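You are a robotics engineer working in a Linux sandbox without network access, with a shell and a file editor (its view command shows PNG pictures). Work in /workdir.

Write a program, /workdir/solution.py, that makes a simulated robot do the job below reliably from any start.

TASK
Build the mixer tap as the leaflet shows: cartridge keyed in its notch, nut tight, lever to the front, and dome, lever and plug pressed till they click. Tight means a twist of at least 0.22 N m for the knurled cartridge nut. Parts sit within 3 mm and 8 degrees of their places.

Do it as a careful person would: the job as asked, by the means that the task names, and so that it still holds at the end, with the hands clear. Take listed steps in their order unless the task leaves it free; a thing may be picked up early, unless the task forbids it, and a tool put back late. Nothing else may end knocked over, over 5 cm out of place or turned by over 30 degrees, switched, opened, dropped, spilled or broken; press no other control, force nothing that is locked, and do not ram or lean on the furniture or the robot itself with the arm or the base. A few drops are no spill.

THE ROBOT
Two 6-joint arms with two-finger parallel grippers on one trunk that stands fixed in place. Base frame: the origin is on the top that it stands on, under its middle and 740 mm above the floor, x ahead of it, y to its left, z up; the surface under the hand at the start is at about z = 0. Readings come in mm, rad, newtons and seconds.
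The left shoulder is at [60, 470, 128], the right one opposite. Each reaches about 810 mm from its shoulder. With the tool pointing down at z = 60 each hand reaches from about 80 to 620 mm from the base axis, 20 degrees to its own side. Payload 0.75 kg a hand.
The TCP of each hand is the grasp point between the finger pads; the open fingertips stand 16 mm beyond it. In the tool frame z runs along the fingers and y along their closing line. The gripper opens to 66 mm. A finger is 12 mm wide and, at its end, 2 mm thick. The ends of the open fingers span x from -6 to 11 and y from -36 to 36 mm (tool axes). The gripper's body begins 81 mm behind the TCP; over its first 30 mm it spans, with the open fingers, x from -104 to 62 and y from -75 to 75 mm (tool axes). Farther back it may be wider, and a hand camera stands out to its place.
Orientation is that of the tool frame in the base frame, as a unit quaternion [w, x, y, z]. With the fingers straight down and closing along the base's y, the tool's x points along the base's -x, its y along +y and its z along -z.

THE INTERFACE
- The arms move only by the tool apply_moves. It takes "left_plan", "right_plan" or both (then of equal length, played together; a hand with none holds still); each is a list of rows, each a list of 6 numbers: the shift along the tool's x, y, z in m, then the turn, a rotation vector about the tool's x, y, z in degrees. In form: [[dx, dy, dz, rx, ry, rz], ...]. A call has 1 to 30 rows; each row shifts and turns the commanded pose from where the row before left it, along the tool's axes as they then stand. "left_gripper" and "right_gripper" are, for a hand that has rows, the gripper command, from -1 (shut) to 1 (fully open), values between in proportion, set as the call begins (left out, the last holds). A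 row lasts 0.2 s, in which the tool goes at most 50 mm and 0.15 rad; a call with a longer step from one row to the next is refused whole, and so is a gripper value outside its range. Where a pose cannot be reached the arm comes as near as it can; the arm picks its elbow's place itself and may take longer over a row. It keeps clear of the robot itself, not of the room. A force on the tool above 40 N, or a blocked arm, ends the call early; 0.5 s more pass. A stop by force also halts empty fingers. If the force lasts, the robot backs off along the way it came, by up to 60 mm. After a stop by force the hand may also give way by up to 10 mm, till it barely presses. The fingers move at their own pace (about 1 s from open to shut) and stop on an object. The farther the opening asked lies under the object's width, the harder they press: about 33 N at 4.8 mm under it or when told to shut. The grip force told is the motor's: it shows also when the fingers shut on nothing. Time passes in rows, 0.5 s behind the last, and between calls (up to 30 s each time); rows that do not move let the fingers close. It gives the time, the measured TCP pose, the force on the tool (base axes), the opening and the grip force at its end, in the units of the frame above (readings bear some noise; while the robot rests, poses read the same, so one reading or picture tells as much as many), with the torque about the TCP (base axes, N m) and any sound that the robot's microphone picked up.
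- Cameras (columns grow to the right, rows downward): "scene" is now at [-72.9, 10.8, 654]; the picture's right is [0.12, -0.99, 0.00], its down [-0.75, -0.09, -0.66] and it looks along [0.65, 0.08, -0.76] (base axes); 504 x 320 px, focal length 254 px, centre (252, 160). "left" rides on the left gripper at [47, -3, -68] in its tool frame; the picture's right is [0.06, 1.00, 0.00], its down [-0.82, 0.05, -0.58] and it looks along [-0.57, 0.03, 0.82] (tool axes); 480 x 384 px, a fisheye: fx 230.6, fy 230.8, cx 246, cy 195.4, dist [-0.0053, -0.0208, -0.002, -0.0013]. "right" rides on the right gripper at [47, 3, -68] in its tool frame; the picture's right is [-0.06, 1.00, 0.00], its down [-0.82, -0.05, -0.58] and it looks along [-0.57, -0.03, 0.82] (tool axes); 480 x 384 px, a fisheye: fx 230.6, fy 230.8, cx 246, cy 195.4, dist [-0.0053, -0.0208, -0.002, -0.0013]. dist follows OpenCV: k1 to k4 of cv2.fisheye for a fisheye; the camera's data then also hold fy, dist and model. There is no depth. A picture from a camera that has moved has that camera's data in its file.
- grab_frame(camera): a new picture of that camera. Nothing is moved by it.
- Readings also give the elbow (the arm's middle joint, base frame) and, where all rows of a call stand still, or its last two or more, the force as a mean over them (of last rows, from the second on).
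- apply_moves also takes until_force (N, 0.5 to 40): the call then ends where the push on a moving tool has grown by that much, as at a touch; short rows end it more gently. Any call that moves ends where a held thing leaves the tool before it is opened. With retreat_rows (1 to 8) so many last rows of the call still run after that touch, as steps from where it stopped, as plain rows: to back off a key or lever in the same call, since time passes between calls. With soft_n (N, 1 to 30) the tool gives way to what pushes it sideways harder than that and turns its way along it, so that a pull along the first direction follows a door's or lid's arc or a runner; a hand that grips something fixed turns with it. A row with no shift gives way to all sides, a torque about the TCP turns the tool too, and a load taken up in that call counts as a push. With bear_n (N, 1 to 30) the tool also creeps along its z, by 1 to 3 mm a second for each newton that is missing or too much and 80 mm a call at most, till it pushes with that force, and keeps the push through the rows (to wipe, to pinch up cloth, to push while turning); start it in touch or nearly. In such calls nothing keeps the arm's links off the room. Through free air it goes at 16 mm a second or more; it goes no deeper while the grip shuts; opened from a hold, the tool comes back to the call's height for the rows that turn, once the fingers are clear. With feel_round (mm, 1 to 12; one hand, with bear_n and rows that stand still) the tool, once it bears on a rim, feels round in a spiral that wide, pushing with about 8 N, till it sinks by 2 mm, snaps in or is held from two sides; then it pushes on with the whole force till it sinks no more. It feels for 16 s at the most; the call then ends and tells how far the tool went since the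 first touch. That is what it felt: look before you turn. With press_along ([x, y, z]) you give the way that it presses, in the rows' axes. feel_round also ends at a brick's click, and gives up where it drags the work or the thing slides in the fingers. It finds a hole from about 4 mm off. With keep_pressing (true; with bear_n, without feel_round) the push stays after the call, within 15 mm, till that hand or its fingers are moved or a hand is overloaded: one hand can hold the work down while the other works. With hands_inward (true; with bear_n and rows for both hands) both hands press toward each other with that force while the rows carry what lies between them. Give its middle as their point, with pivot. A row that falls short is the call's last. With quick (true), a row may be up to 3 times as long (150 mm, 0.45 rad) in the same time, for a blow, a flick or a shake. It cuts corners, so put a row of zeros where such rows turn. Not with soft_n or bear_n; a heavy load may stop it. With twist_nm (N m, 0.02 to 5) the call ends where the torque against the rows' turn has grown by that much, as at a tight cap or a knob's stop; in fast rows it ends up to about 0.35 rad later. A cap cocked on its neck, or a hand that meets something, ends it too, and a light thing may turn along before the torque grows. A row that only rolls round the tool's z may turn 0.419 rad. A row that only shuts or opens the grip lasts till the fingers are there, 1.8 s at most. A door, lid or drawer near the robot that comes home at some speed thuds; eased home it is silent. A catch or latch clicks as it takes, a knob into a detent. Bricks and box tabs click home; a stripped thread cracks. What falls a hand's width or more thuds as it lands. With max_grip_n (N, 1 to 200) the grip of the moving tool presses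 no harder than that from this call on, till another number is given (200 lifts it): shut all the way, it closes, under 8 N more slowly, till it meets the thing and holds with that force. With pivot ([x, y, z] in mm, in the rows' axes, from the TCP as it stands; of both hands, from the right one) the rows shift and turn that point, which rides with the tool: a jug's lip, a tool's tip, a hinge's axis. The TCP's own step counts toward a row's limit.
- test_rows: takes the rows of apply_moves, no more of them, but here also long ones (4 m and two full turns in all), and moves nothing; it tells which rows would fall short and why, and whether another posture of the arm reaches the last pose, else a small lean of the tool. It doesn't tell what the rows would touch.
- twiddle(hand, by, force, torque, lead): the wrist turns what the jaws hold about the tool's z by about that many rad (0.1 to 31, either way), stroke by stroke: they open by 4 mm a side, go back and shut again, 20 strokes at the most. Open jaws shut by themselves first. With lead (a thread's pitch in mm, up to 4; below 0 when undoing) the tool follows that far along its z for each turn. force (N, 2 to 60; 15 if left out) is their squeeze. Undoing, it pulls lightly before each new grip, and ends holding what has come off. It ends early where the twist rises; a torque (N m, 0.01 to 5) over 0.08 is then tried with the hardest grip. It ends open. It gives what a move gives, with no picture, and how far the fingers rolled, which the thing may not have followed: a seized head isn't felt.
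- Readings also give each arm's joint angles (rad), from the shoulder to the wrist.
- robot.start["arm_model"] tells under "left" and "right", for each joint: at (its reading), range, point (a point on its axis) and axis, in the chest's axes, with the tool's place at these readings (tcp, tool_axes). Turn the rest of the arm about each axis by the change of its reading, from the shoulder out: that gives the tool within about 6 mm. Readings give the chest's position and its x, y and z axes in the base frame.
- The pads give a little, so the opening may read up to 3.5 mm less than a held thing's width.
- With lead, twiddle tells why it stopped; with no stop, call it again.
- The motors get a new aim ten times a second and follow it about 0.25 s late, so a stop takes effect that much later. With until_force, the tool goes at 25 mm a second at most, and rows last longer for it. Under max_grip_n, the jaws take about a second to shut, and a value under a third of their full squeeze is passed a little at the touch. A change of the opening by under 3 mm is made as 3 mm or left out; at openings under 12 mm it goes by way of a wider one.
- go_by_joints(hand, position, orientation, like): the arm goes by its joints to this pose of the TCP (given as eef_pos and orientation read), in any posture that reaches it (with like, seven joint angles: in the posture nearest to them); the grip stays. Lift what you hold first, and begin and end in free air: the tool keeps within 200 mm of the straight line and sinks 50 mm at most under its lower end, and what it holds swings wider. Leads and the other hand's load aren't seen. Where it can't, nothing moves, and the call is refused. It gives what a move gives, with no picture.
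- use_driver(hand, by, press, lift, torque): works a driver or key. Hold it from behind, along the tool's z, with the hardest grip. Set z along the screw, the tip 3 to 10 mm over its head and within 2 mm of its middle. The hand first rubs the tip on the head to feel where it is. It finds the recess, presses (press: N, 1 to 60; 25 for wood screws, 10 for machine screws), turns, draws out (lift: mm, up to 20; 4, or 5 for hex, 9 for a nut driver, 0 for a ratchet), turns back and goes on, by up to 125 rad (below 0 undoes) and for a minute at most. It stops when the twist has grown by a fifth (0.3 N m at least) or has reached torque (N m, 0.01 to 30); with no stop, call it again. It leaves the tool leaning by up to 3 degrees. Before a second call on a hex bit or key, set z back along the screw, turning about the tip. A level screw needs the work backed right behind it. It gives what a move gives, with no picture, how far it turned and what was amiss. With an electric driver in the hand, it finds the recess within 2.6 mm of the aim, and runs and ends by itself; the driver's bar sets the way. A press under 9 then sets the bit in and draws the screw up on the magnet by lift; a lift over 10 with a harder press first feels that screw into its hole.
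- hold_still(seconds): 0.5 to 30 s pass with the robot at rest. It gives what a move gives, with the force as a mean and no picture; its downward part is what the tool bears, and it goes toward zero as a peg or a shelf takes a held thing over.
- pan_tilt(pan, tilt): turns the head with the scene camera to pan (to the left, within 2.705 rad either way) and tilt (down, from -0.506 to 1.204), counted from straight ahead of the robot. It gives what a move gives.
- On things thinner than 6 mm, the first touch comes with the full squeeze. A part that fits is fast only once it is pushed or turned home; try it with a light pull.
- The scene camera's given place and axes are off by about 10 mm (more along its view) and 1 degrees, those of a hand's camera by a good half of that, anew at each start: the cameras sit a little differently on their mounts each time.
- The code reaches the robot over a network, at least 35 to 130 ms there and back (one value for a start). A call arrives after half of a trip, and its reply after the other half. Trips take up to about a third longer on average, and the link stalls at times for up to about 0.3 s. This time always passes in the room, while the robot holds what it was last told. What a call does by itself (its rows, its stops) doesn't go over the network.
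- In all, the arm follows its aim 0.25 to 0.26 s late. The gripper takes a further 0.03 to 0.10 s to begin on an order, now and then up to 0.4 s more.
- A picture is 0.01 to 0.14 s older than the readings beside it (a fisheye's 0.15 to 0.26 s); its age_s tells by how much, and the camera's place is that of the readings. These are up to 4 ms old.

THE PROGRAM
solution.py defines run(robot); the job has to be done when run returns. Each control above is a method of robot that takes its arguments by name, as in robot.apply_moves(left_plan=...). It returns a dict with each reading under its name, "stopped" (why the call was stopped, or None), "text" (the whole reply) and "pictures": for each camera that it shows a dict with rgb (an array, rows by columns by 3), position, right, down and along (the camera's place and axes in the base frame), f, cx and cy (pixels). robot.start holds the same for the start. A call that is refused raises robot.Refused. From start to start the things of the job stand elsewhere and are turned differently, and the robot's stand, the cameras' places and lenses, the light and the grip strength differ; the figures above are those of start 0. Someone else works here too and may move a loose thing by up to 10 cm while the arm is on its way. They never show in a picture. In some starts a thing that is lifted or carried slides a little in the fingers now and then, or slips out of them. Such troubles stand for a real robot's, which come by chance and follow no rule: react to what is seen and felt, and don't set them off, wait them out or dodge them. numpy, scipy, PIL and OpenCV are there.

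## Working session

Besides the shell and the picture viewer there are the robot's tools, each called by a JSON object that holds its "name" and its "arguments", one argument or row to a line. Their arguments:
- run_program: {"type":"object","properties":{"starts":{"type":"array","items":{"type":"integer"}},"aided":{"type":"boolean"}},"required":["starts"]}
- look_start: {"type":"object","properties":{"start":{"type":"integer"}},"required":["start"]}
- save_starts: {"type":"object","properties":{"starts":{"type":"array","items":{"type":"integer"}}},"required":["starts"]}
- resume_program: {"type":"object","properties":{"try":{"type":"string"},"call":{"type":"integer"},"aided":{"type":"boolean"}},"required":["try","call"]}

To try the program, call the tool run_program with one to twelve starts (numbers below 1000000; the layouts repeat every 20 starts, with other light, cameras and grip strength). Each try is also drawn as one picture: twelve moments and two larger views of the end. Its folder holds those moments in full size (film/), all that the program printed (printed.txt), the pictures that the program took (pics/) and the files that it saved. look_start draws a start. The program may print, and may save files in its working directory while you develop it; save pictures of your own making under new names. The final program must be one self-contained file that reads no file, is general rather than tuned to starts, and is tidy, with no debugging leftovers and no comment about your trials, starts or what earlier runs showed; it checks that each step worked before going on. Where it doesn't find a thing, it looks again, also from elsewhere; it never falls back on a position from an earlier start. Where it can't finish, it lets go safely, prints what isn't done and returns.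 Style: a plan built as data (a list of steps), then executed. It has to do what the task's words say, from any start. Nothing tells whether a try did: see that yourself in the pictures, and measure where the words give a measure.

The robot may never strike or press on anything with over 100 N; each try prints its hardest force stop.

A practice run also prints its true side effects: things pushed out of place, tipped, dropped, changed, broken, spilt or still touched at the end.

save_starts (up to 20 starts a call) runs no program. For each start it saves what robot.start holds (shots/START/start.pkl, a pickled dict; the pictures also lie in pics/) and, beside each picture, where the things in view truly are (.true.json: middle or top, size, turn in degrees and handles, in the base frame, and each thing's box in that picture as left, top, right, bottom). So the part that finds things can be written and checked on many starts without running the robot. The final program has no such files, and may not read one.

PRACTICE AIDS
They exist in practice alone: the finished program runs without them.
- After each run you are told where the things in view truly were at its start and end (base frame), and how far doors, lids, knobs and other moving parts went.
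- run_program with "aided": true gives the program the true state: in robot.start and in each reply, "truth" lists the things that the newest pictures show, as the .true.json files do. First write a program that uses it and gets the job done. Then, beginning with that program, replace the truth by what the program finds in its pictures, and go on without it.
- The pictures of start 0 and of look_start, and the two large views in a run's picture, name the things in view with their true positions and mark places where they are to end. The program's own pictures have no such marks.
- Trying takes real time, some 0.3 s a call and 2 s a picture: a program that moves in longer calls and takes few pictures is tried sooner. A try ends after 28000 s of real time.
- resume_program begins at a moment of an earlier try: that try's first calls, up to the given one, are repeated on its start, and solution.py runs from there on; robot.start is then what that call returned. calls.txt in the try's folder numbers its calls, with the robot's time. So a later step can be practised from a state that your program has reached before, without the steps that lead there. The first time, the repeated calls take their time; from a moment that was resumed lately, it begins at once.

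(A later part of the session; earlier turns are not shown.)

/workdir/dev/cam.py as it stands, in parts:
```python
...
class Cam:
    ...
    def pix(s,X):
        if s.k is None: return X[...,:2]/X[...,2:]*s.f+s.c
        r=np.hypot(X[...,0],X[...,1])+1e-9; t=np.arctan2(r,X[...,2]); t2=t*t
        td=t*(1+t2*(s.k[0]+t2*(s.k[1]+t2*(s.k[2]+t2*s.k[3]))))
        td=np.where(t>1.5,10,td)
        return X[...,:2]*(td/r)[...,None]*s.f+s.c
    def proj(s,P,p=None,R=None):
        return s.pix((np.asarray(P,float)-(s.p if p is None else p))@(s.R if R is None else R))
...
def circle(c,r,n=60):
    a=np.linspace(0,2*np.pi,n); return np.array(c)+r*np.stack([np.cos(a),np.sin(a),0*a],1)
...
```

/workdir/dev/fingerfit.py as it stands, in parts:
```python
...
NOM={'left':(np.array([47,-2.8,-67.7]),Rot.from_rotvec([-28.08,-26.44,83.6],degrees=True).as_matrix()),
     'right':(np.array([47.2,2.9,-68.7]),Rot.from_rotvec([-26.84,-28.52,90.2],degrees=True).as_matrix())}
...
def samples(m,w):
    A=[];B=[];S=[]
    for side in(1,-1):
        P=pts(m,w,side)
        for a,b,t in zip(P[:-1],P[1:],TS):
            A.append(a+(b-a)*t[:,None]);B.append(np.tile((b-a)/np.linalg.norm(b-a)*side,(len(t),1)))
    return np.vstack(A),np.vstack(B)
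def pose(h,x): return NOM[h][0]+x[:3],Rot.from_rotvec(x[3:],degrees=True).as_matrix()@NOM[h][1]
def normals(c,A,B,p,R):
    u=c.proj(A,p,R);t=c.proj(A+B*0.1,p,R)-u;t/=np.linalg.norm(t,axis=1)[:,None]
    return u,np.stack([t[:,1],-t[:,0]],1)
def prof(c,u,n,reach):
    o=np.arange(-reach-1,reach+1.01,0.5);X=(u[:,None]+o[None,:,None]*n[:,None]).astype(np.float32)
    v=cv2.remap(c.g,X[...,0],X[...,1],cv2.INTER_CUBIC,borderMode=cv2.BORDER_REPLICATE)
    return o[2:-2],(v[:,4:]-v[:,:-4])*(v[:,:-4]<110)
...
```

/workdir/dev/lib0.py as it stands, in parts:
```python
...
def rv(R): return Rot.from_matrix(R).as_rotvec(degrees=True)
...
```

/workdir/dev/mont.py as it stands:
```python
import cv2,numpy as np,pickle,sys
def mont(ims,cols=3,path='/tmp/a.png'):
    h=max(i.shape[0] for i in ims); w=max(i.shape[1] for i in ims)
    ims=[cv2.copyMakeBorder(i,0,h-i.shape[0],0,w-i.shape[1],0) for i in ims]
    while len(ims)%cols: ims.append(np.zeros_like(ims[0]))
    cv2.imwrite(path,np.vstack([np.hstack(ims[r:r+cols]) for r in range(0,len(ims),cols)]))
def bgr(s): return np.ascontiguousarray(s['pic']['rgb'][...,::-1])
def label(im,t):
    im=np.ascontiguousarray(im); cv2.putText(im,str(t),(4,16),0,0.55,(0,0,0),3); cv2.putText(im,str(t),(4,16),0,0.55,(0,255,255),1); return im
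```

View /tmp/a.png

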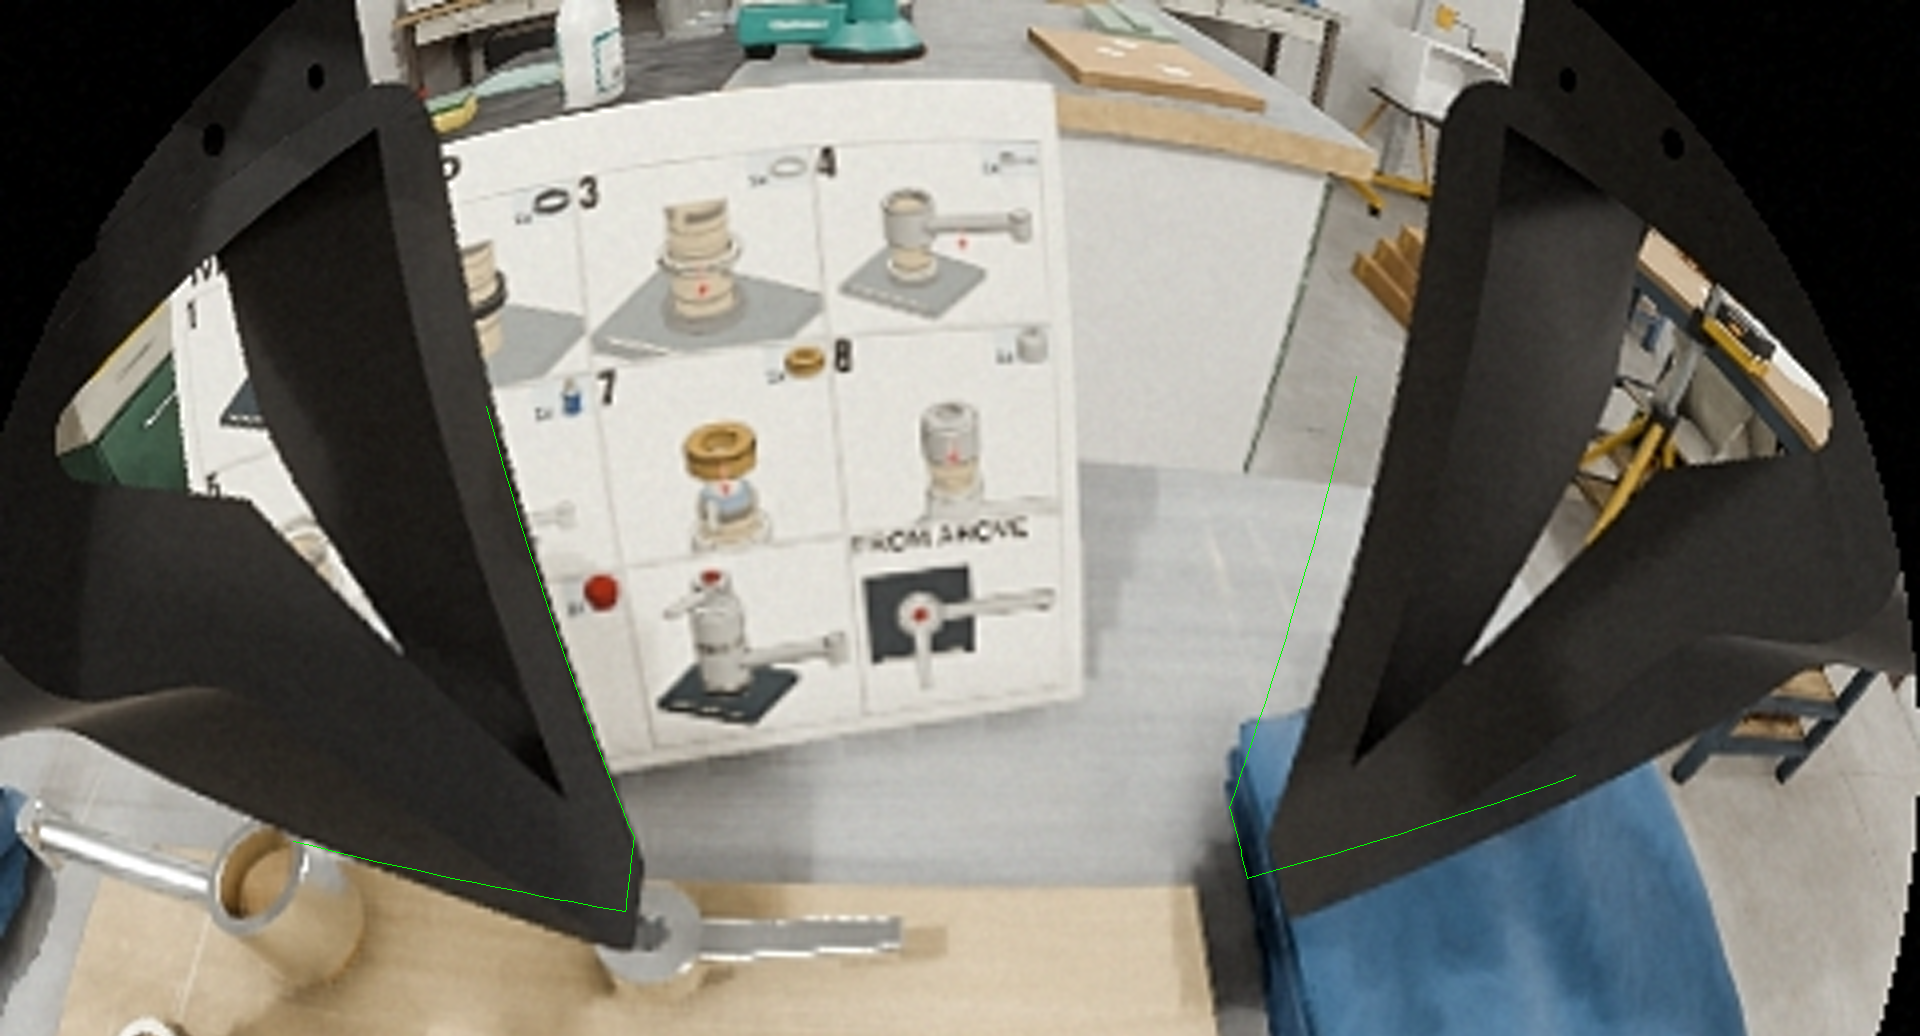

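```bash
cd /workdir/dev; cat > fingerfit2.py <<'EOF'
from fingerfit import *
m=np.array([-10,1,-3,0,0,6,0,16,13,15.])
X=np.zeros((len(keys),6))
def coarse(k,m):
    ps=[p for p in pics if p[0]==k][:3]
    g=np.stack(np.meshgrid(*[np.arange(-15,15.1,1.25)]*3),-1).reshape(-1,3); sc=0
    for _,h,c,w in ps:
        A,B=samples(m,w);p,R=NOM[h];u,n=normals(c,A,B,p,R)
        U=c.pix((A[None]-(p+g)[:,None])@R)
        d=cv2.GaussianBlur((c.g<75).astype(np.float32),(0,0),2)
        f=lambda Q:cv2.remap(d,Q[...,0].astype(np.float32),Q[...,1].astype(np.float32),cv2.INTER_LINEAR)
        sc=sc+(f(U+3*n*SG)-f(U-3*n*SG)).mean(1)
    return g[np.argmax(sc)],sc.max()/len(ps)
SG=1
a=coarse(1,m);SG=-1;b=coarse(1,m);print(a,b)
SG=1 if a[1]>b[1] else -1
for it in range(7):
    if it in(0,2):
        for k in range(len(keys)): X[k,:3],s=coarse(k,m);X[k,3:]=0
    reach=[6,4,4,3,2,2,2][it]
    obs=[]
    for k,h,c,w in pics:
        A,B=samples(m,w);u,n=normals(c,A,B,*pose(h,X[k]));n=-SG*n
        o,r=prof(c,u,n,reach);j=np.clip(r.argmax(1),1,len(o)-2);i=np.arange(len(j))
        y0,y1,y2=r[i,j-1],r[i,j],r[i,j+1];off=o[j]+0.25*np.clip((y0-y2)/np.minimum(y0-2*y1+y2,-1e-6),-2,2)
        ok=(y1>30)&(u[:,1]<380)
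        obs.append((u+off[:,None]*n,n,ok))
    def res(v):
        m=v[:10];X=v[10:].reshape(-1,6);out=[]
        for (k,h,c,w),(t,n,ok) in zip(pics,obs):
            A,B=samples(m,w);out.append(((c.proj(A,*pose(h,X[k]))-t)*n).sum(1)*ok/0.3)
        return np.r_[np.concatenate(out),(X/[5,5,5,.5,.5,.5]).ravel(),(m-[-10,1,-3,0,0,6,0,16,13,15.])/[5,5,3,3,.05,3,3,3,10,10]]
    N=len(obs[0][0]);sp=lil_matrix((N*len(pics)+X.size+10,10+X.size))
    sp[:,:10]=1
    for i,p in enumerate(pics): sp[i*N:(i+1)*N,10+p[0]*6:16+p[0]*6]=1
    for i in range(X.size): sp[N*len(pics)+i,10+i]=1
    from scipy.optimize._numdiff import approx_derivative,group_columns
    gr=group_columns(sp);v=np.r_[m,X.ravel()]
    for _ in range(5):
        r=res(v);Jm=approx_derivative(res,v,'2-point',abs_step=1e-4,sparsity=(sp,gr)).toarray()
        W=np.ones(len(r));n=N*len(pics);W[:n]=1/(1+(r[:n]/(reach))**2)
        v=v-np.linalg.solve(Jm.T@(Jm*W[:,None]),Jm.T@(W*r))
    m=v[:10];X=v[10:].reshape(-1,6);r=res(v)[:n]*0.3
    print(it,m,'med',np.median(np.abs(r[r!=0])),'mean',X.mean(0),'sd',X.std(0))
print(X[[0,1,2,3,14,15,24,25]])
pickle.dump((m,X,keys),open('finger.pkl','wb'))
EOF
python3 fingerfit2.py
```

```text
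(array([10.  ,  3.75,  5.  ]), np.float32(0.08716484)) (array([-5.  ,  2.5 , -1.25]), np.float32(0.64096254))
0 [-16.67   3.97  -0.83  -0.32  -0.03   8.2    0.43  17.99  15.63  17.91] med 0.11981690934574107 mean [-0.15 -0.44  1.57  0.   -0.02 -0.1 ] sd [4.22 3.38 5.47 0.34 0.37 0.62]
1 [-19.96   5.18  -1.3   -0.12  -0.     8.55   0.34  17.22  15.55  18.06] med 0.09803287386561005 mean [-0.06 -0.5   1.04 -0.03  0.   -0.12] sd [4.15 3.48 5.46 0.4  0.38 0.77]
2 [-20.03   5.2   -1.35  -0.1   -0.01   8.58   0.33  17.11  15.51  18.05] med 0.09703955618769566 mean [-0.06 -0.32  1.09  0.01  0.01 -0.02] sd [4.14 3.4  5.31 0.34 0.34 0.43]
3 [-20.04   5.2   -1.33  -0.1   -0.01   8.56   0.35  17.16  15.52  18.05] med 0.09539764345031153 mean [-0.06 -0.37  1.08 -0.01  0.01 -0.04] sd [4.15 3.51 5.31 0.34 0.34 0.5 ]
4 [-20.03   5.2   -1.33  -0.09  -0.01   8.54   0.36  17.18  15.51  18.05] med 0.0941671055040639 mean [-0.06 -0.37  1.08 -0.01  0.01 -0.04] sd [4.14 3.5  5.31 0.34 0.34 0.49]
5 [-20.03   5.2   -1.33  -0.1   -0.01   8.55   0.36  17.17  15.51  18.06] med 0.09486858424811027 mean [-0.06 -0.37  1.08 -0.01  0.01 -0.04] sd [4.14 3.5  5.31 0.34 0.34 0.48]
6 [-20.02   5.2   -1.33  -0.1   -0.01   8.55   0.36  17.17  15.51  18.06] med 0.0938707119213113 mean [-0.06 -0.37  1.08 -0.01  0.01 -0.04] sd [4.14 3.5  5.31 0.34 0.34 0.49]
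[[ 0.2   2.07 -1.97 -0.16  0.2  -0.12]
 [-2.68  2.13  3.12  0.06 -0.54 -0.5 ]
 [-2.62  1.03  0.95  0.14 -0.12 -0.18]
 [ 0.56  5.61  0.81 -0.21 -0.18  0.63]
 [ 6.82 -1.83 -3.1   0.52  0.52  0.86]
 [ 1.19 -5.14  9.61  0.51  0.7   0.24]
 [ 3.77 -0.58 -7.95 -0.46  0.88 -0.72]
 [-3.64 -0.37  7.29 -0.03 -0.46 -0.2 ]]
```

```bash
cd /workdir/dev; cat > edge.py <<'EOF'
from cam import *
from mont import *
from lib0 import quat_R, rv, Rz
np.set_printoptions(precision=2,suppress=True,linewidth=200)
DARKER=-np.ones(3)/3**.5;LIGHTER=-DARKER;WARMER=np.array([1,0,-1])/2**.5*1.5;COOLER=-WARMER;ANY=np.zeros(3)
def line(a,b,out,w,n):
    a,b=np.array(a,float),np.array(b,float);t=(np.arange(n)+.5)/n
    return np.hstack([a+(b-a)*t[:,None],np.tile(np.r_[(b-a)/np.linalg.norm(b-a),out,w],(n,1))])
def ring(c,r,w,n=40,a0=0,a1=360):
    a=np.radians(a0+(a1-a0)*(np.arange(n)+.5)/n);o=np.stack([np.cos(a),np.sin(a),0*a],1)
    return np.hstack([np.array(c)+r*o,np.stack([-o[:,1],o[:,0],0*a],1),o,np.tile(w,(n,1))])
def sides(c,r,z0,z1,eye,w,n=8):
    d=eye[:2]-np.array(c[:2]);D=np.linalg.norm(d);b=np.arctan2(d[1],d[0]);h=np.arccos(min(r/D,1));E=[]
    for s in(1,-1):
        o=np.array([np.cos(b+s*h),np.sin(b+s*h),0]);p=np.array([c[0],c[1],0])+r*o
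        E.append(line(p+[0,0,z0],p+[0,0,z1],o,w,n))
    return np.vstack(E)
def nearhalf(c,r,eye,w,n=20,far=False,m=8):
    d=eye[:2]-np.array(c[:2]);D=np.linalg.norm(d);b=np.degrees(np.arctan2(d[1],d[0]));h=np.degrees(np.arccos(min(r/D,1)))
    return ring(c,r,w,n,b+h+m,b+360-h-m) if far else ring(c,r,w,n,b-h+m,b+h-m)
def box(x0,x1,y0,y1,z0,z1,eye,w,n=(20,20),trim=0):
    E=[]
    for x,s in((x0,-1),(x1,1)):
        z=z0 if s*(eye[0]-x)>0 else z1;E.append(line([x,y0+trim,z],[x,y1-trim,z],[s,0,0],w,n[1]))
    for y,s in((y0,-1),(y1,1)):
        z=z0 if s*(eye[1]-y)>0 else z1;E.append(line([x0+trim,y,z],[x1-trim,y,z],[0,s,0],w,n[0]))
    return np.vstack(E)
def prep(c):
    c.im=cv2.GaussianBlur(c.rgb.astype(np.float32),(0,0),0.6)
    g=c.im.max(2);dark=((g<68)&(g-c.im.min(2)<14)).astype(np.uint8)
    n,l=cv2.connectedComponents(cv2.morphologyEx(dark,cv2.MORPH_OPEN,np.ones((5,5),np.uint8)))
    ids=set(l[-1])|set(l[:,0])|set(l[:,-1])|{l[0,0],l[0,-1]};ids.discard(0)
    c.free=cv2.erode((~np.isin(l,list(ids))).astype(np.uint8),np.ones((7,7),np.uint8),borderValue=0)
    return c
def normals(c,E,p,R):
    u=c.proj(E[:,:3],p,R);t=c.proj(E[:,:3]+E[:,3:6]*.1,p,R)-u;o=c.proj(E[:,:3]+E[:,6:9]*.1,p,R)-u
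    t/=np.linalg.norm(t,axis=1)[:,None]+1e-12;n=np.stack([t[:,1],-t[:,0]],1)
    return u,n*np.where((n*o).sum(1)<0,-1,1)[:,None]
def samp(im,Q,i=cv2.INTER_LINEAR): return cv2.remap(im,Q[...,0].astype(np.float32),Q[...,1].astype(np.float32),i)
def resp(d,w):
    return np.where(np.abs(w).sum(-1)>0,(d*w).sum(-1),np.linalg.norm(d,axis=-1))
def match(c,E,p,R,reach,thr=12):
    u,n=normals(c,E,p,R);o=np.arange(-reach-1.5,reach+1.51,0.5);v=samp(c.im,u[:,None]+o[None,:,None]*n[:,None],cv2.INTER_CUBIC)
    r=resp(v[:,4:]-v[:,:-4],E[:,None,9:12]);o=o[2:-2]
    pk=(r[:,1:-1]>=r[:,:-2])&(r[:,1:-1]>r[:,2:])
    j=(pk*np.minimum(r[:,1:-1],80)*np.exp(-.5*(o[1:-1]/reach*1.5)**2)).argmax(1)+1;i=np.arange(len(j))
    y0,y1,y2=r[i,j-1],r[i,j],r[i,j+1];off=o[j]+0.25*np.clip((y0-y2)/np.minimum(y0-2*y1+y2,-1e-6),-2,2)
    t=u+off[:,None]*n
    ok=pk[i,j-1]&(y1>thr)&(samp(c.free,t[None],cv2.INTER_NEAREST)[0]>0)
    return t,n,ok
def move(p,R,x): return p+x[:3],Rot.from_rotvec(x[3:],degrees=True).as_matrix()@R
def refine(c,model,p,R,reaches=(8,6,4,3,2,2),prior=(15,15,15,4,4,4)):
    p0,R0=p,R
    for reach in reaches:
        E=model(p);t,n,ok=match(c,E,p,R,reach)
        for _ in range(3):
            f=lambda x:((c.proj(E[:,:3],*move(p,R,x))-t)*n).sum(1)*ok
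            r=f(np.zeros(6));Jm=np.stack([(f(e*1e-3)-r)/1e-3 for e in np.eye(6)],1);W=1/(1+(r/(reach/4))**2)/(reach/4)**2
            e=np.r_[p-p0,rv(R@R0.T)];P=1/np.array(prior)**2
            p,R=move(p,R,-np.linalg.solve(Jm.T@(Jm*W[:,None])+np.diag(P),Jm.T@(W*r)+P*e))
    return p,R,int((ok&(np.abs(r)<1)).sum())
def show(c,E,p,R,scale=3,box=None,ok=None):
    im=cv2.resize(np.ascontiguousarray(c.rgb[...,::-1]),None,fx=scale,fy=scale,interpolation=cv2.INTER_CUBIC)
    for k,u in enumerate((c.proj(E[:,:3],p,R)+.5)*scale-.5):
        if np.abs(u).max()<5000: cv2.circle(im,tuple((u*16).astype(int)),16,(0,255,0) if ok is None or ok[k] else (255,0,255),-1,cv2.LINE_AA,4)
    if box: im=im[max(0,box[1])*scale:box[3]*scale,max(0,box[0])*scale:box[2]*scale]
    return np.ascontiguousarray(im[::-1,::-1])
EOF
cat > reg0.py <<'EOF'
from edge import *
def model(eye,y0=10):
    E=[box(200,460,y0-290,y0+290,0,12,eye,COOLER,(30,70)),box(220,330,y0-65,y0+65,22,22,eye,WARMER,(20,20)),
       ring([245,y0+135,32],27.5,WARMER,30),ring([245,y0+230,26],27.5,WARMER,30),ring([330,y0+190,26],27.5,WARMER,30),
       ring([245,y0-220,31],24,COOLER,20),nearhalf([275,y0,124],20,eye,COOLER,far=True)]
    return np.vstack(E)
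if __name__=='__main__':
    S=pickle.load(open('../runs/004_start0/shots.pkl','rb'))+pickle.load(open('../runs/005_start0/shots.pkl','rb'))
    m,X,keys=pickle.load(open('finger.pkl','rb'))
    rng=np.random.default_rng(0);out=[]
    for i,s in enumerate(S):
        c=prep(Cam(s['pic']));best=None
        for k in range(25):
            x=rng.normal(size=6)*[5,5,5,2,2,2]*(k>0)
            r=refine(c,model,*move(c.p,c.R,x),reaches=(16,12,8,6,4,3,2))
            if best is None or r[2]>best[2]:best=r
        print(i,s['hand'],best[2],best[0]-c.p,rv(best[1]@c.R.T));out.append(best)
    pickle.dump(out,open('reg0.pkl','wb'))
    mont([label(show(Cam(S[i]['pic']),model(out[i][0]),*out[i][:2],scale=1),i) for i in range(16)],4)
EOF
python3 reg0.py
```

```text
0 right 261 [ 6.67 -0.23 -2.99] [-2.25 -2.14  2.68]
1 right 244 [ 3.11  0.05 -5.96] [-1.14 -1.66  2.78]
2 right 169 [ 7.79  3.04 -0.44] [-2.17 -3.48  2.54]
3 right 224 [ 4.15  2.15 -2.01] [-1.63 -1.68  3.44]
4 right 134 [ 4.9   0.62 -4.28] [-1.39 -1.08  3.92]
5 right 119 [ 7.8   1.13 -1.66] [-2.25 -2.51  3.44]
6 right 100 [ 6.54 -2.93 -3.54] [-1.53 -0.95  4.17]
7 right 59 [ -0.5 -21.5  -1. ] [ 4.06 -2.87  6.47]
8 right 40 [-16.31   8.49  17.52] [-2.91  0.52  3.39]
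9 right 42 [ 6.91 -2.41 -1.27] [-2.46 -1.31  3.33]
10 right 57 [ 4.71 20.39  3.68] [-3.25 -0.16  2.34]
11 left 138 [1.76 2.54 2.64] [0.43 0.75 1.4 ]
12 left 124 [0.88 5.33 1.99] [-0.02  0.68  1.46]
13 left 120 [1.69 1.69 5.43] [0.71 0.55 0.88]
14 left 68 [0.18 3.55 3.77] [-0.3   1.03  1.83]
15 left 61 [-0.23  4.55  1.81] [-0.61  0.92  1.5 ]
16 right 126 [ 4.42 -2.7  -3.4 ] [-2.7  -1.32  3.22]
17 right 179 [ 4.24  1.51 -1.65] [-1.79 -1.63  2.77]
18 right 145 [ 5.23 -2.07 -3.2 ] [-2.52 -1.32  3.02]
19 right 129 [ 5.54 -2.98 -3.87] [-2.58 -1.63  2.9 ]
20 right 200 [ 4.15  1.76 -2.16] [-1.61 -1.65  3.07]
21 right 178 [ 5.97  0.99 -2.24] [-2.22 -1.87  2.99]
22 right 215 [ 5.52 -0.97 -3.32] [-2.44 -1.59  2.14]
23 right 171 [ 5.59  1.85 -2.57] [-1.92 -2.05  3.28]
24 right 208 [ 5.57 -2.16 -3.77] [-2.04 -1.74  2.59]
25 right 171 [ 6.21  1.86 -2.14] [-2.3  -2.2   2.86]
26 right 213 [ 7.01  0.75 -2.66] [-2.54 -2.18  2.89]
27 right 149 [ 5.66 -3.33 -3.16] [-2.46 -1.67  2.57]
28 left 198 [1.75 2.85 2.69] [0.27 0.51 1.59]
29 left 161 [2.86 4.08 3.32] [0.26 0.96 1.1 ]
30 left 220 [0.34 4.32 2.2 ] [0.01 0.57 1.38]
31 left 164 [-1.65  1.69  2.12] [ 0.26 -0.01  1.28]
32 left 157 [-1.31  2.93  2.95] [0.1  0.29 1.46]
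33 left 188 [0.11 3.68 2.66] [0.08 0.59 1.22]
34 left 180 [2.19 2.45 2.41] [0.21 0.79 1.63]
35 left 222 [0.95 3.74 2.62] [-0.    0.54  1.22]
36 left 172 [2.49 4.51 2.8 ] [0.02 0.94 1.26]
37 left 179 [2.16 3.33 3.02] [0.44 0.9  1.51]
38 left 190 [0.92 3.24 2.  ] [0.11 0.4  1.44]
39 left 198 [-0.61  3.32  1.31] [0.1  0.45 1.2 ]
```

View /tmp/a.png

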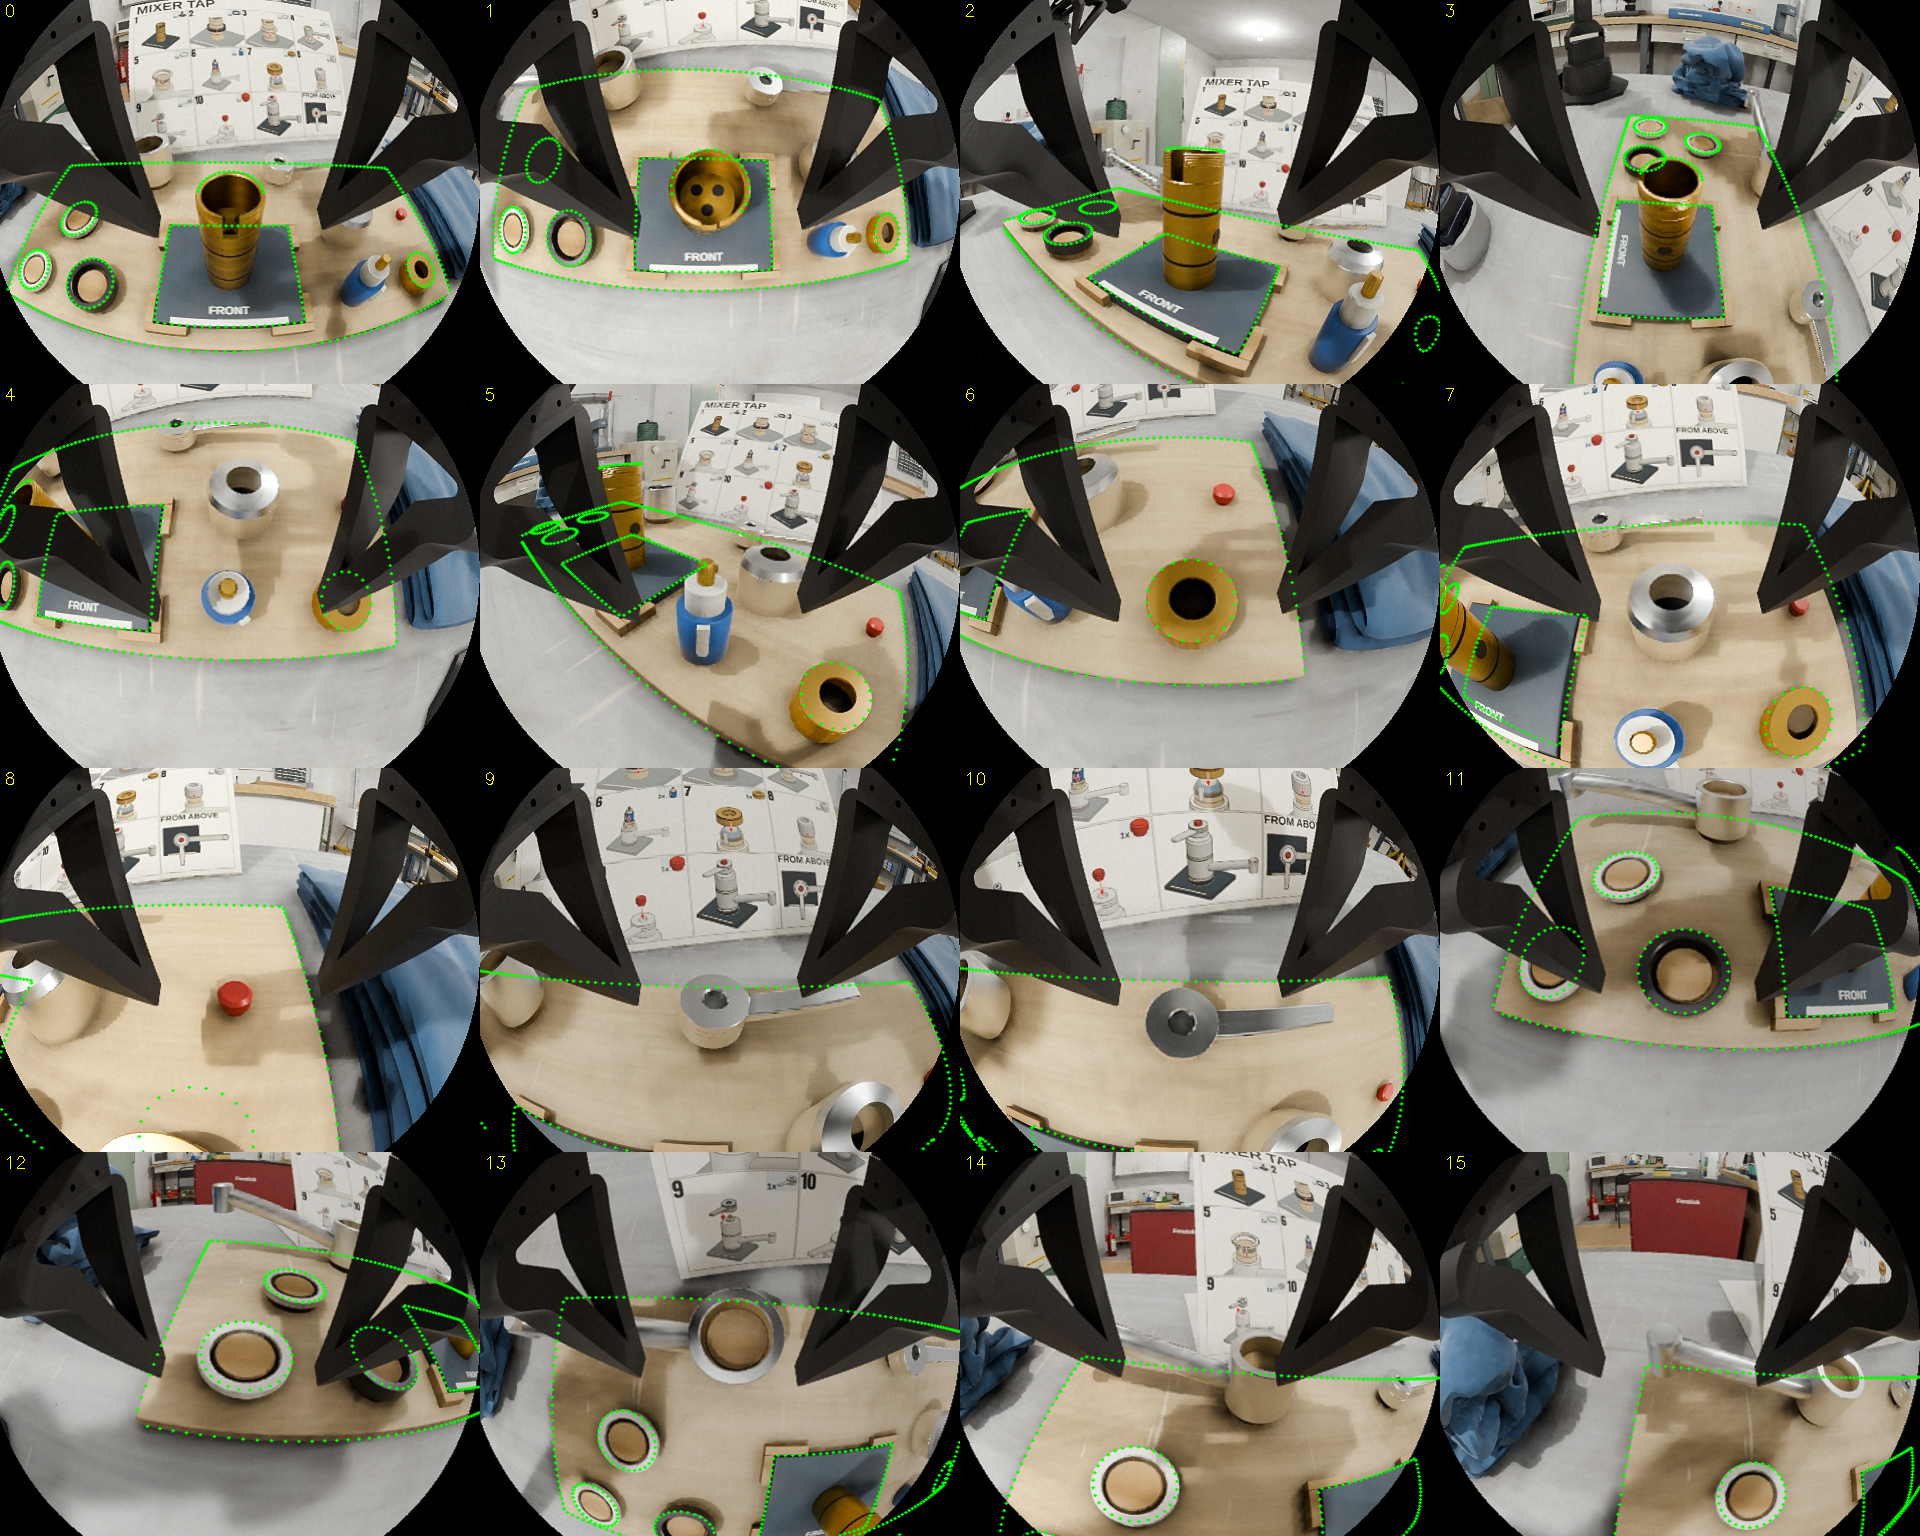

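```bash
cd /workdir/dev; cat > rectv.py <<'EOF'
from edge import *
def side_view(c,p,R,xy,z0,z1,r,sc=8):
    d=np.array([xy[0]-p[0],xy[1]-p[1],0]);d/=np.linalg.norm(d);e=np.array([d[1],-d[0],0])
    s,z=np.meshgrid(np.arange(-r,r,1/sc),np.arange(z1,z0,-1/sc))
    P=np.array([xy[0],xy[1],0])+s[...,None]*e+z[...,None]*[0,0,1]
    im=samp(np.ascontiguousarray(c.rgb[...,::-1]),c.proj(P,p,R),cv2.INTER_CUBIC)
    for zz in range(int(np.ceil(z0/5))*5,z1,5):
        y=int((z1-zz)*sc);cv2.line(im,(0,y),(14 if zz%10 else 24,y),(0,255,0));cv2.line(im,(im.shape[1]-14,y),(im.shape[1],y),(0,255,0))
        if zz%10==0:cv2.putText(im,str(zz),(0,y-2),0,.4,(0,0,255))
    for ss in range(-(r//5)*5,r,5):
        x=int((ss+r)*sc);cv2.line(im,(x,0),(x,10 if ss%10 else 20),(0,255,0))
    return im
def top_view(c,p,R,xy,z,r,sc=8,ry=None):
    ry=ry or r
    y,x=np.meshgrid(np.arange(ry,-ry,-1/sc),np.arange(r,-r,-1/sc))
    P=np.stack([x+xy[0],y+xy[1],0*x+z],-1)
    im=samp(np.ascontiguousarray(c.rgb[...,::-1]),c.proj(P,p,R),cv2.INTER_CUBIC)
    for ss in range(-(max(r,ry)//5)*5,max(r,ry),5):
        k=int((ss+ry)*sc);m=int(r*sc);cv2.line(im,(k,m-(6 if ss%10==0 else 3)),(k,m+(6 if ss%10==0 else 3)),(0,255,0))
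        k=int((ss+r)*sc);m=int(ry*sc);cv2.line(im,(m-(6 if ss%10==0 else 3),k),(m+(6 if ss%10==0 else 3),k),(0,255,0))
    return im
if __name__=='__main__':
    S=pickle.load(open('../runs/004_start0/shots.pkl','rb'))+pickle.load(open('../runs/005_start0/shots.pkl','rb'))
    G=pickle.load(open('reg0.pkl','rb'))
    a=lambda i:(Cam(S[i]['pic']),*G[i][:2])
    A=np.hstack([side_view(*a(2),(275,10),5,135,30,7),side_view(*a(0),(275,10),5,135,30,7),side_view(*a(5),(244,-116),-35,95,25,7),
      np.vstack([top_view(*a(1),(275,10),124,32,7),top_view(*a(4),(244,-116),81,33,7,32)]),])
    cv2.imwrite('/tmp/a.png',A)
    cv2.imwrite('/tmp/b.png',top_view(*a(1),(275,10),22,80,6,90))
EOF
python3 rectv.py
```

```text
(no output)
```

View /tmp/a.png

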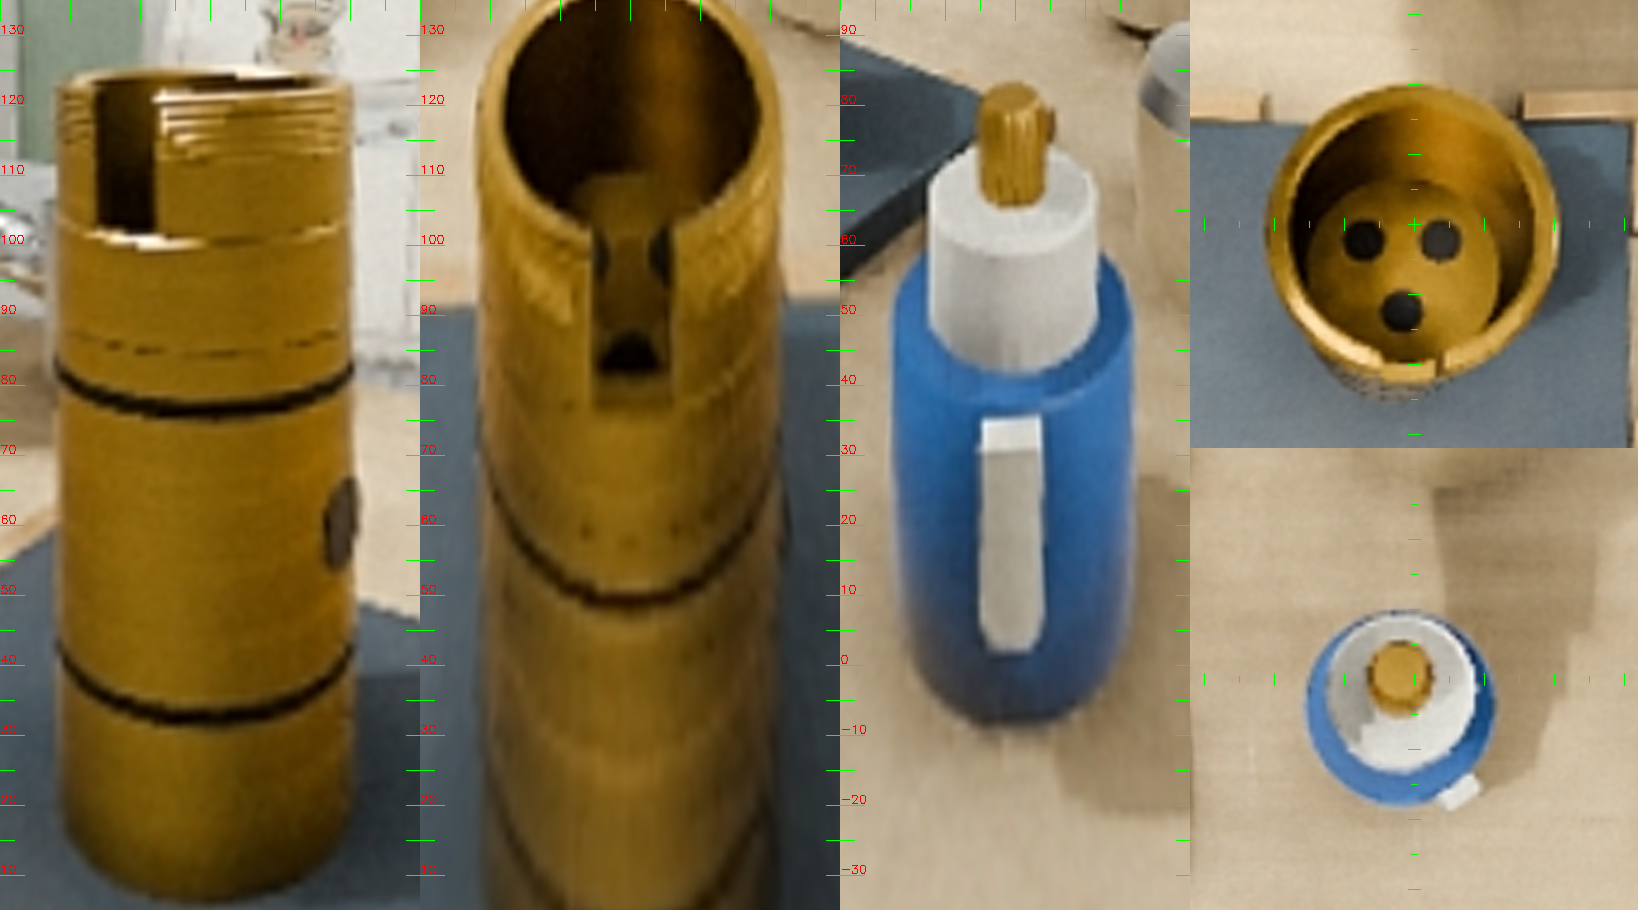

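View /tmp/b.png

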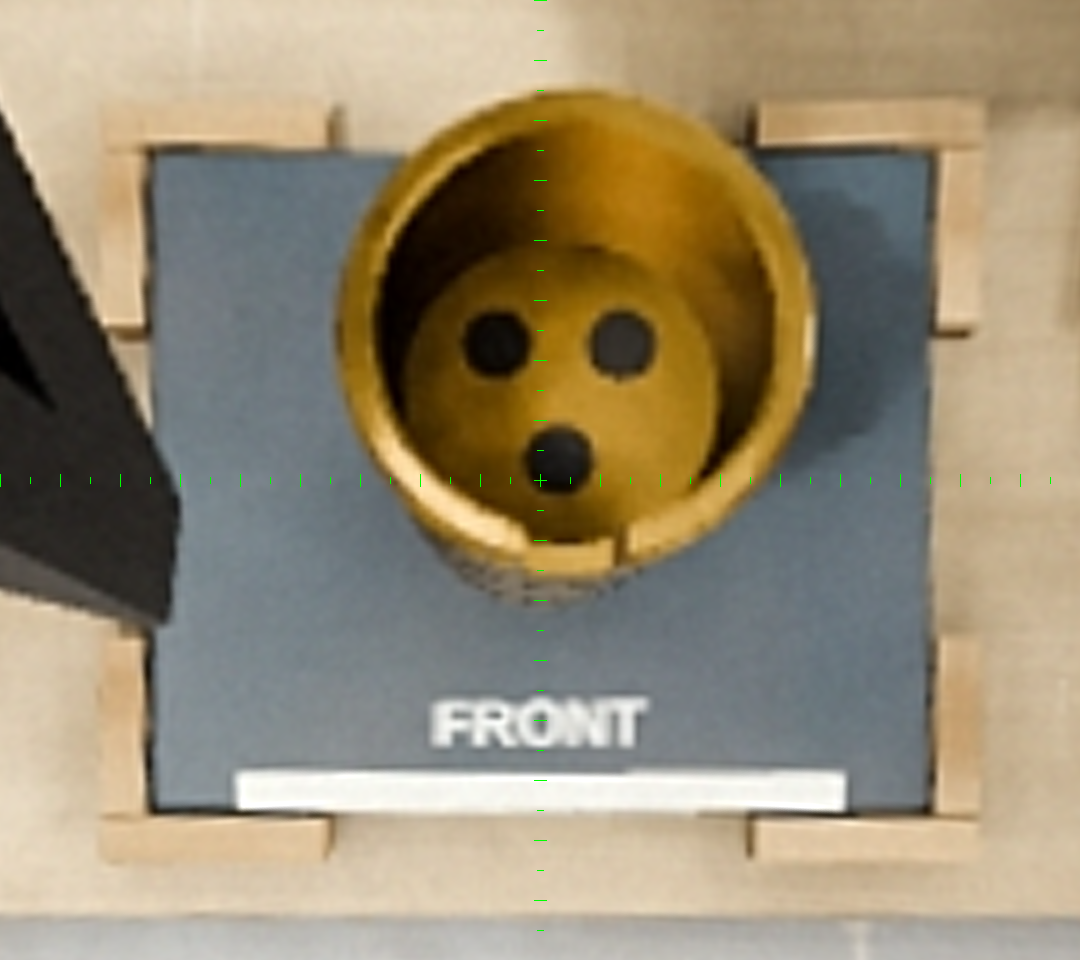

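```bash
cd /workdir/dev; cat > ba.py <<'EOF'
from edge import *
def hull_mask(c,p,R,cyls):
    m=np.zeros(c.rgb.shape[:2],np.uint8)
    for xy,r,z0,z1 in cyls:
        u=c.proj(np.vstack([circle([*xy,z0],r+1.5,16),circle([*xy,z1+1],r+1.5,16)]),p,R)
        if np.abs(u).max()<1000: cv2.fillConvexPoly(m,cv2.convexHull(u.astype(np.int32)),1)
    return m
def ba(cams,poses,model,D,free,cyls=(),reaches=(4,3,2,2,1.5),fixed=False,prior=None):
    D=dict(D)
    for reach in reaches:
        obs=[]
        for c,(p,R) in zip(cams,poses):
            E,bg=model(p,D);t,n,ok=match(c,E,p,R,reach)
            ok&=~(bg&(samp(hull_mask(c,p,R,cyls),t[None],cv2.INTER_NEAREST)[0]>0));obs.append((t,n,ok,p))
        for _ in range(3):
            H=np.eye(len(free))*.1;g=np.zeros(len(free));blocks=[];rs=[]
            for k,(c,(p,R),(t,n,ok,eye)) in enumerate(zip(cams,poses,obs)):
                E=model(eye,D)[0]
                f=lambda x,E=E:((c.proj(E[:,:3],*move(p,R,x))-t)*n).sum(1)*ok
                r=f(np.zeros(6));Jp=np.stack([(f(e*1e-3)-r)/1e-3 for e in np.eye(6)],1)
                Jd=np.stack([(f(np.zeros(6),model(eye,{**D,q:D[q]+1e-3})[0])-r)/1e-3 for q in free],1)
                W=1/(1+(r/(reach/4))**2)/.3**2;rs.append(r[ok])
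                P=np.eye(6)*1e-3;e=np.zeros(6)
                if prior is not None: P=np.diag(1/np.array([1,1,1,.3,.3,.3])**2)*5;e=np.r_[p-prior[k][0],rv(R@prior[k][1].T)]
                A=np.linalg.inv(Jp.T@(Jp*W[:,None])+P+np.eye(6)*1e9*fixed);Bm=Jp.T@(Jd*W[:,None]);a=Jp.T@(W*r)+P@e
                H+=Jd.T@(Jd*W[:,None])-Bm.T@A@Bm;g+=Jd.T@(W*r)-Bm.T@A@a;blocks.append((A,Bm,a))
            d=-np.linalg.solve(H,g)
            for q,v in zip(free,d):D[q]+=v
            poses=[move(p,R,-A@(a+Bm@d)) for (p,R),(A,Bm,a) in zip(poses,blocks)]
    sd=np.sqrt(np.diag(np.linalg.inv(H)))
    print('med',np.median(np.abs(np.concatenate(rs))),' '.join(f'{q}={D[q]:.2f}({s:.2f})' for q,s in zip(free,sd)))
    return poses,D,obs
EOF
cat > ba1.py <<'EOF'
from ba import *
D=dict(zp=22,px=55,py=65,sx0=-55,sx1=-48.5,sy=51,rb=21,rtop=21,ztop=123,rin=17.5,zin=123,zo1=82,zo2=42,rk=27.5,zk=32,rw=27.5,zw=26,rn=24,zn=31,bx=130,by=290,bz=12,rki=22,rwi=22,zkb=20,zwb=20,rni=12.5,ox=0,oy=0)
def model(eye,D,y0=10):
    g=type('g',(),D);bx,by=275+g.ox,y0+g.oy
    bg=[box(330-g.bx,330+g.bx,y0-g.by,y0+g.by,0,g.bz,eye,COOLER,(30,70))]
    for s in(1,-1):
        z=12 if s*(eye[1]-by)>g.py else g.zp
        bg.append(line([bx-23,by+s*g.py,z],[bx+23,by+s*g.py,z],[0,s,0],WARMER,12))
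        bg.append(line([bx+g.sx0+1,by+s*g.sy,g.zp],[bx+g.sx1-1,by+s*g.sy,g.zp],[0,s,0],DARKER,3))
    bg.append(line([bx+g.px,by-33,g.zp],[bx+g.px,by+33,g.zp],[1,0,0],WARMER,16))
    bg.append(line([bx+g.sx1,by-48,g.zp],[bx+g.sx1,by+48,g.zp],[1,0,0],DARKER,24))
    bg.append(line([bx+g.sx0,by-48,g.zp],[bx+g.sx0,by+48,g.zp],[-1,0,0],DARKER,24))
    E=[sides([bx,by],g.rb,25,118,eye,COOLER,14),nearhalf([bx,by,g.zp],g.rb,eye,COOLER,10),nearhalf([bx,by,g.ztop],g.rtop,eye,COOLER,far=True),
       ring([bx,by,g.zin],g.rin,LIGHTER,30,200,520),
       nearhalf([245,y0+135,g.zk],g.rk,eye,WARMER,far=True),nearhalf([245,y0+135,g.zkb],g.rk,eye,WARMER),
       nearhalf([245,y0-220,g.zn],g.rn,eye,COOLER,far=True),nearhalf([245,y0-220,12],g.rn,eye,COOLER),ring([245,y0-220,g.zn],g.rni,WARMER,20)]
    for xy in([245,y0+230],[330,y0+190]):
        E+=[nearhalf([*xy,g.zw],g.rw,eye,WARMER,far=True),nearhalf([*xy,g.zwb],g.rw,eye,DARKER),nearhalf([*xy,g.zw],g.rwi,eye,LIGHTER)]
    n=sum(map(len,bg));E=np.vstack(bg+E)
    return E,np.arange(len(E))<n
cyls=[((275,10),21,22,124),((420,116),28,14,75),((420,-56),21,14,55),((330,-125),28,12,58),((244,-116),17,12,81),((245,-210),24,12,31)]
if __name__=='__main__':
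    S=pickle.load(open('../runs/004_start0/shots.pkl','rb'))+pickle.load(open('../runs/005_start0/shots.pkl','rb'))
    G=pickle.load(open('reg0.pkl','rb'))
    ids=[i for i in range(len(S)) if G[i][2]>=100]
    cams=[prep(Cam(S[i]['pic'])) for i in ids];poses=[G[i][:2] for i in ids]
    free=[k for k in D if k not in('bx','by','bz','rki')]
    poses,D,obs=ba(cams,poses,model,D,free,cyls)
    pickle.dump((ids,poses,D),open('ba1.pkl','wb'))
    mont([show(cams[i],model(poses[i][0],D)[0],*poses[i],scale=2,ok=obs[i][2],box=(0,0,480,260)) for i in (0,2,7,12)],2)
EOF
python3 ba1.py
```

```text
med 0.1798203575775268 zp=24.53(0.06) px=54.47(0.03) py=64.23(0.03) sx0=-54.33(0.03) sx1=-48.01(0.03) sy=50.28(0.03) rb=20.54(0.01) rtop=21.02(0.02) ztop=124.15(0.06) rin=17.88(0.01) zin=123.93(0.05) zo1=82.00(3.16) zo2=42.00(3.16) rk=27.98(0.03) zk=32.70(0.08) rw=28.60(0.03) zw=26.65(0.05) rn=24.32(0.03) zn=31.08(0.07) rwi=21.95(0.03) zkb=20.86(0.09) zwb=21.45(0.06) rni=12.18(0.03) ox=-0.39(0.03) oy=-0.02(0.04)
```

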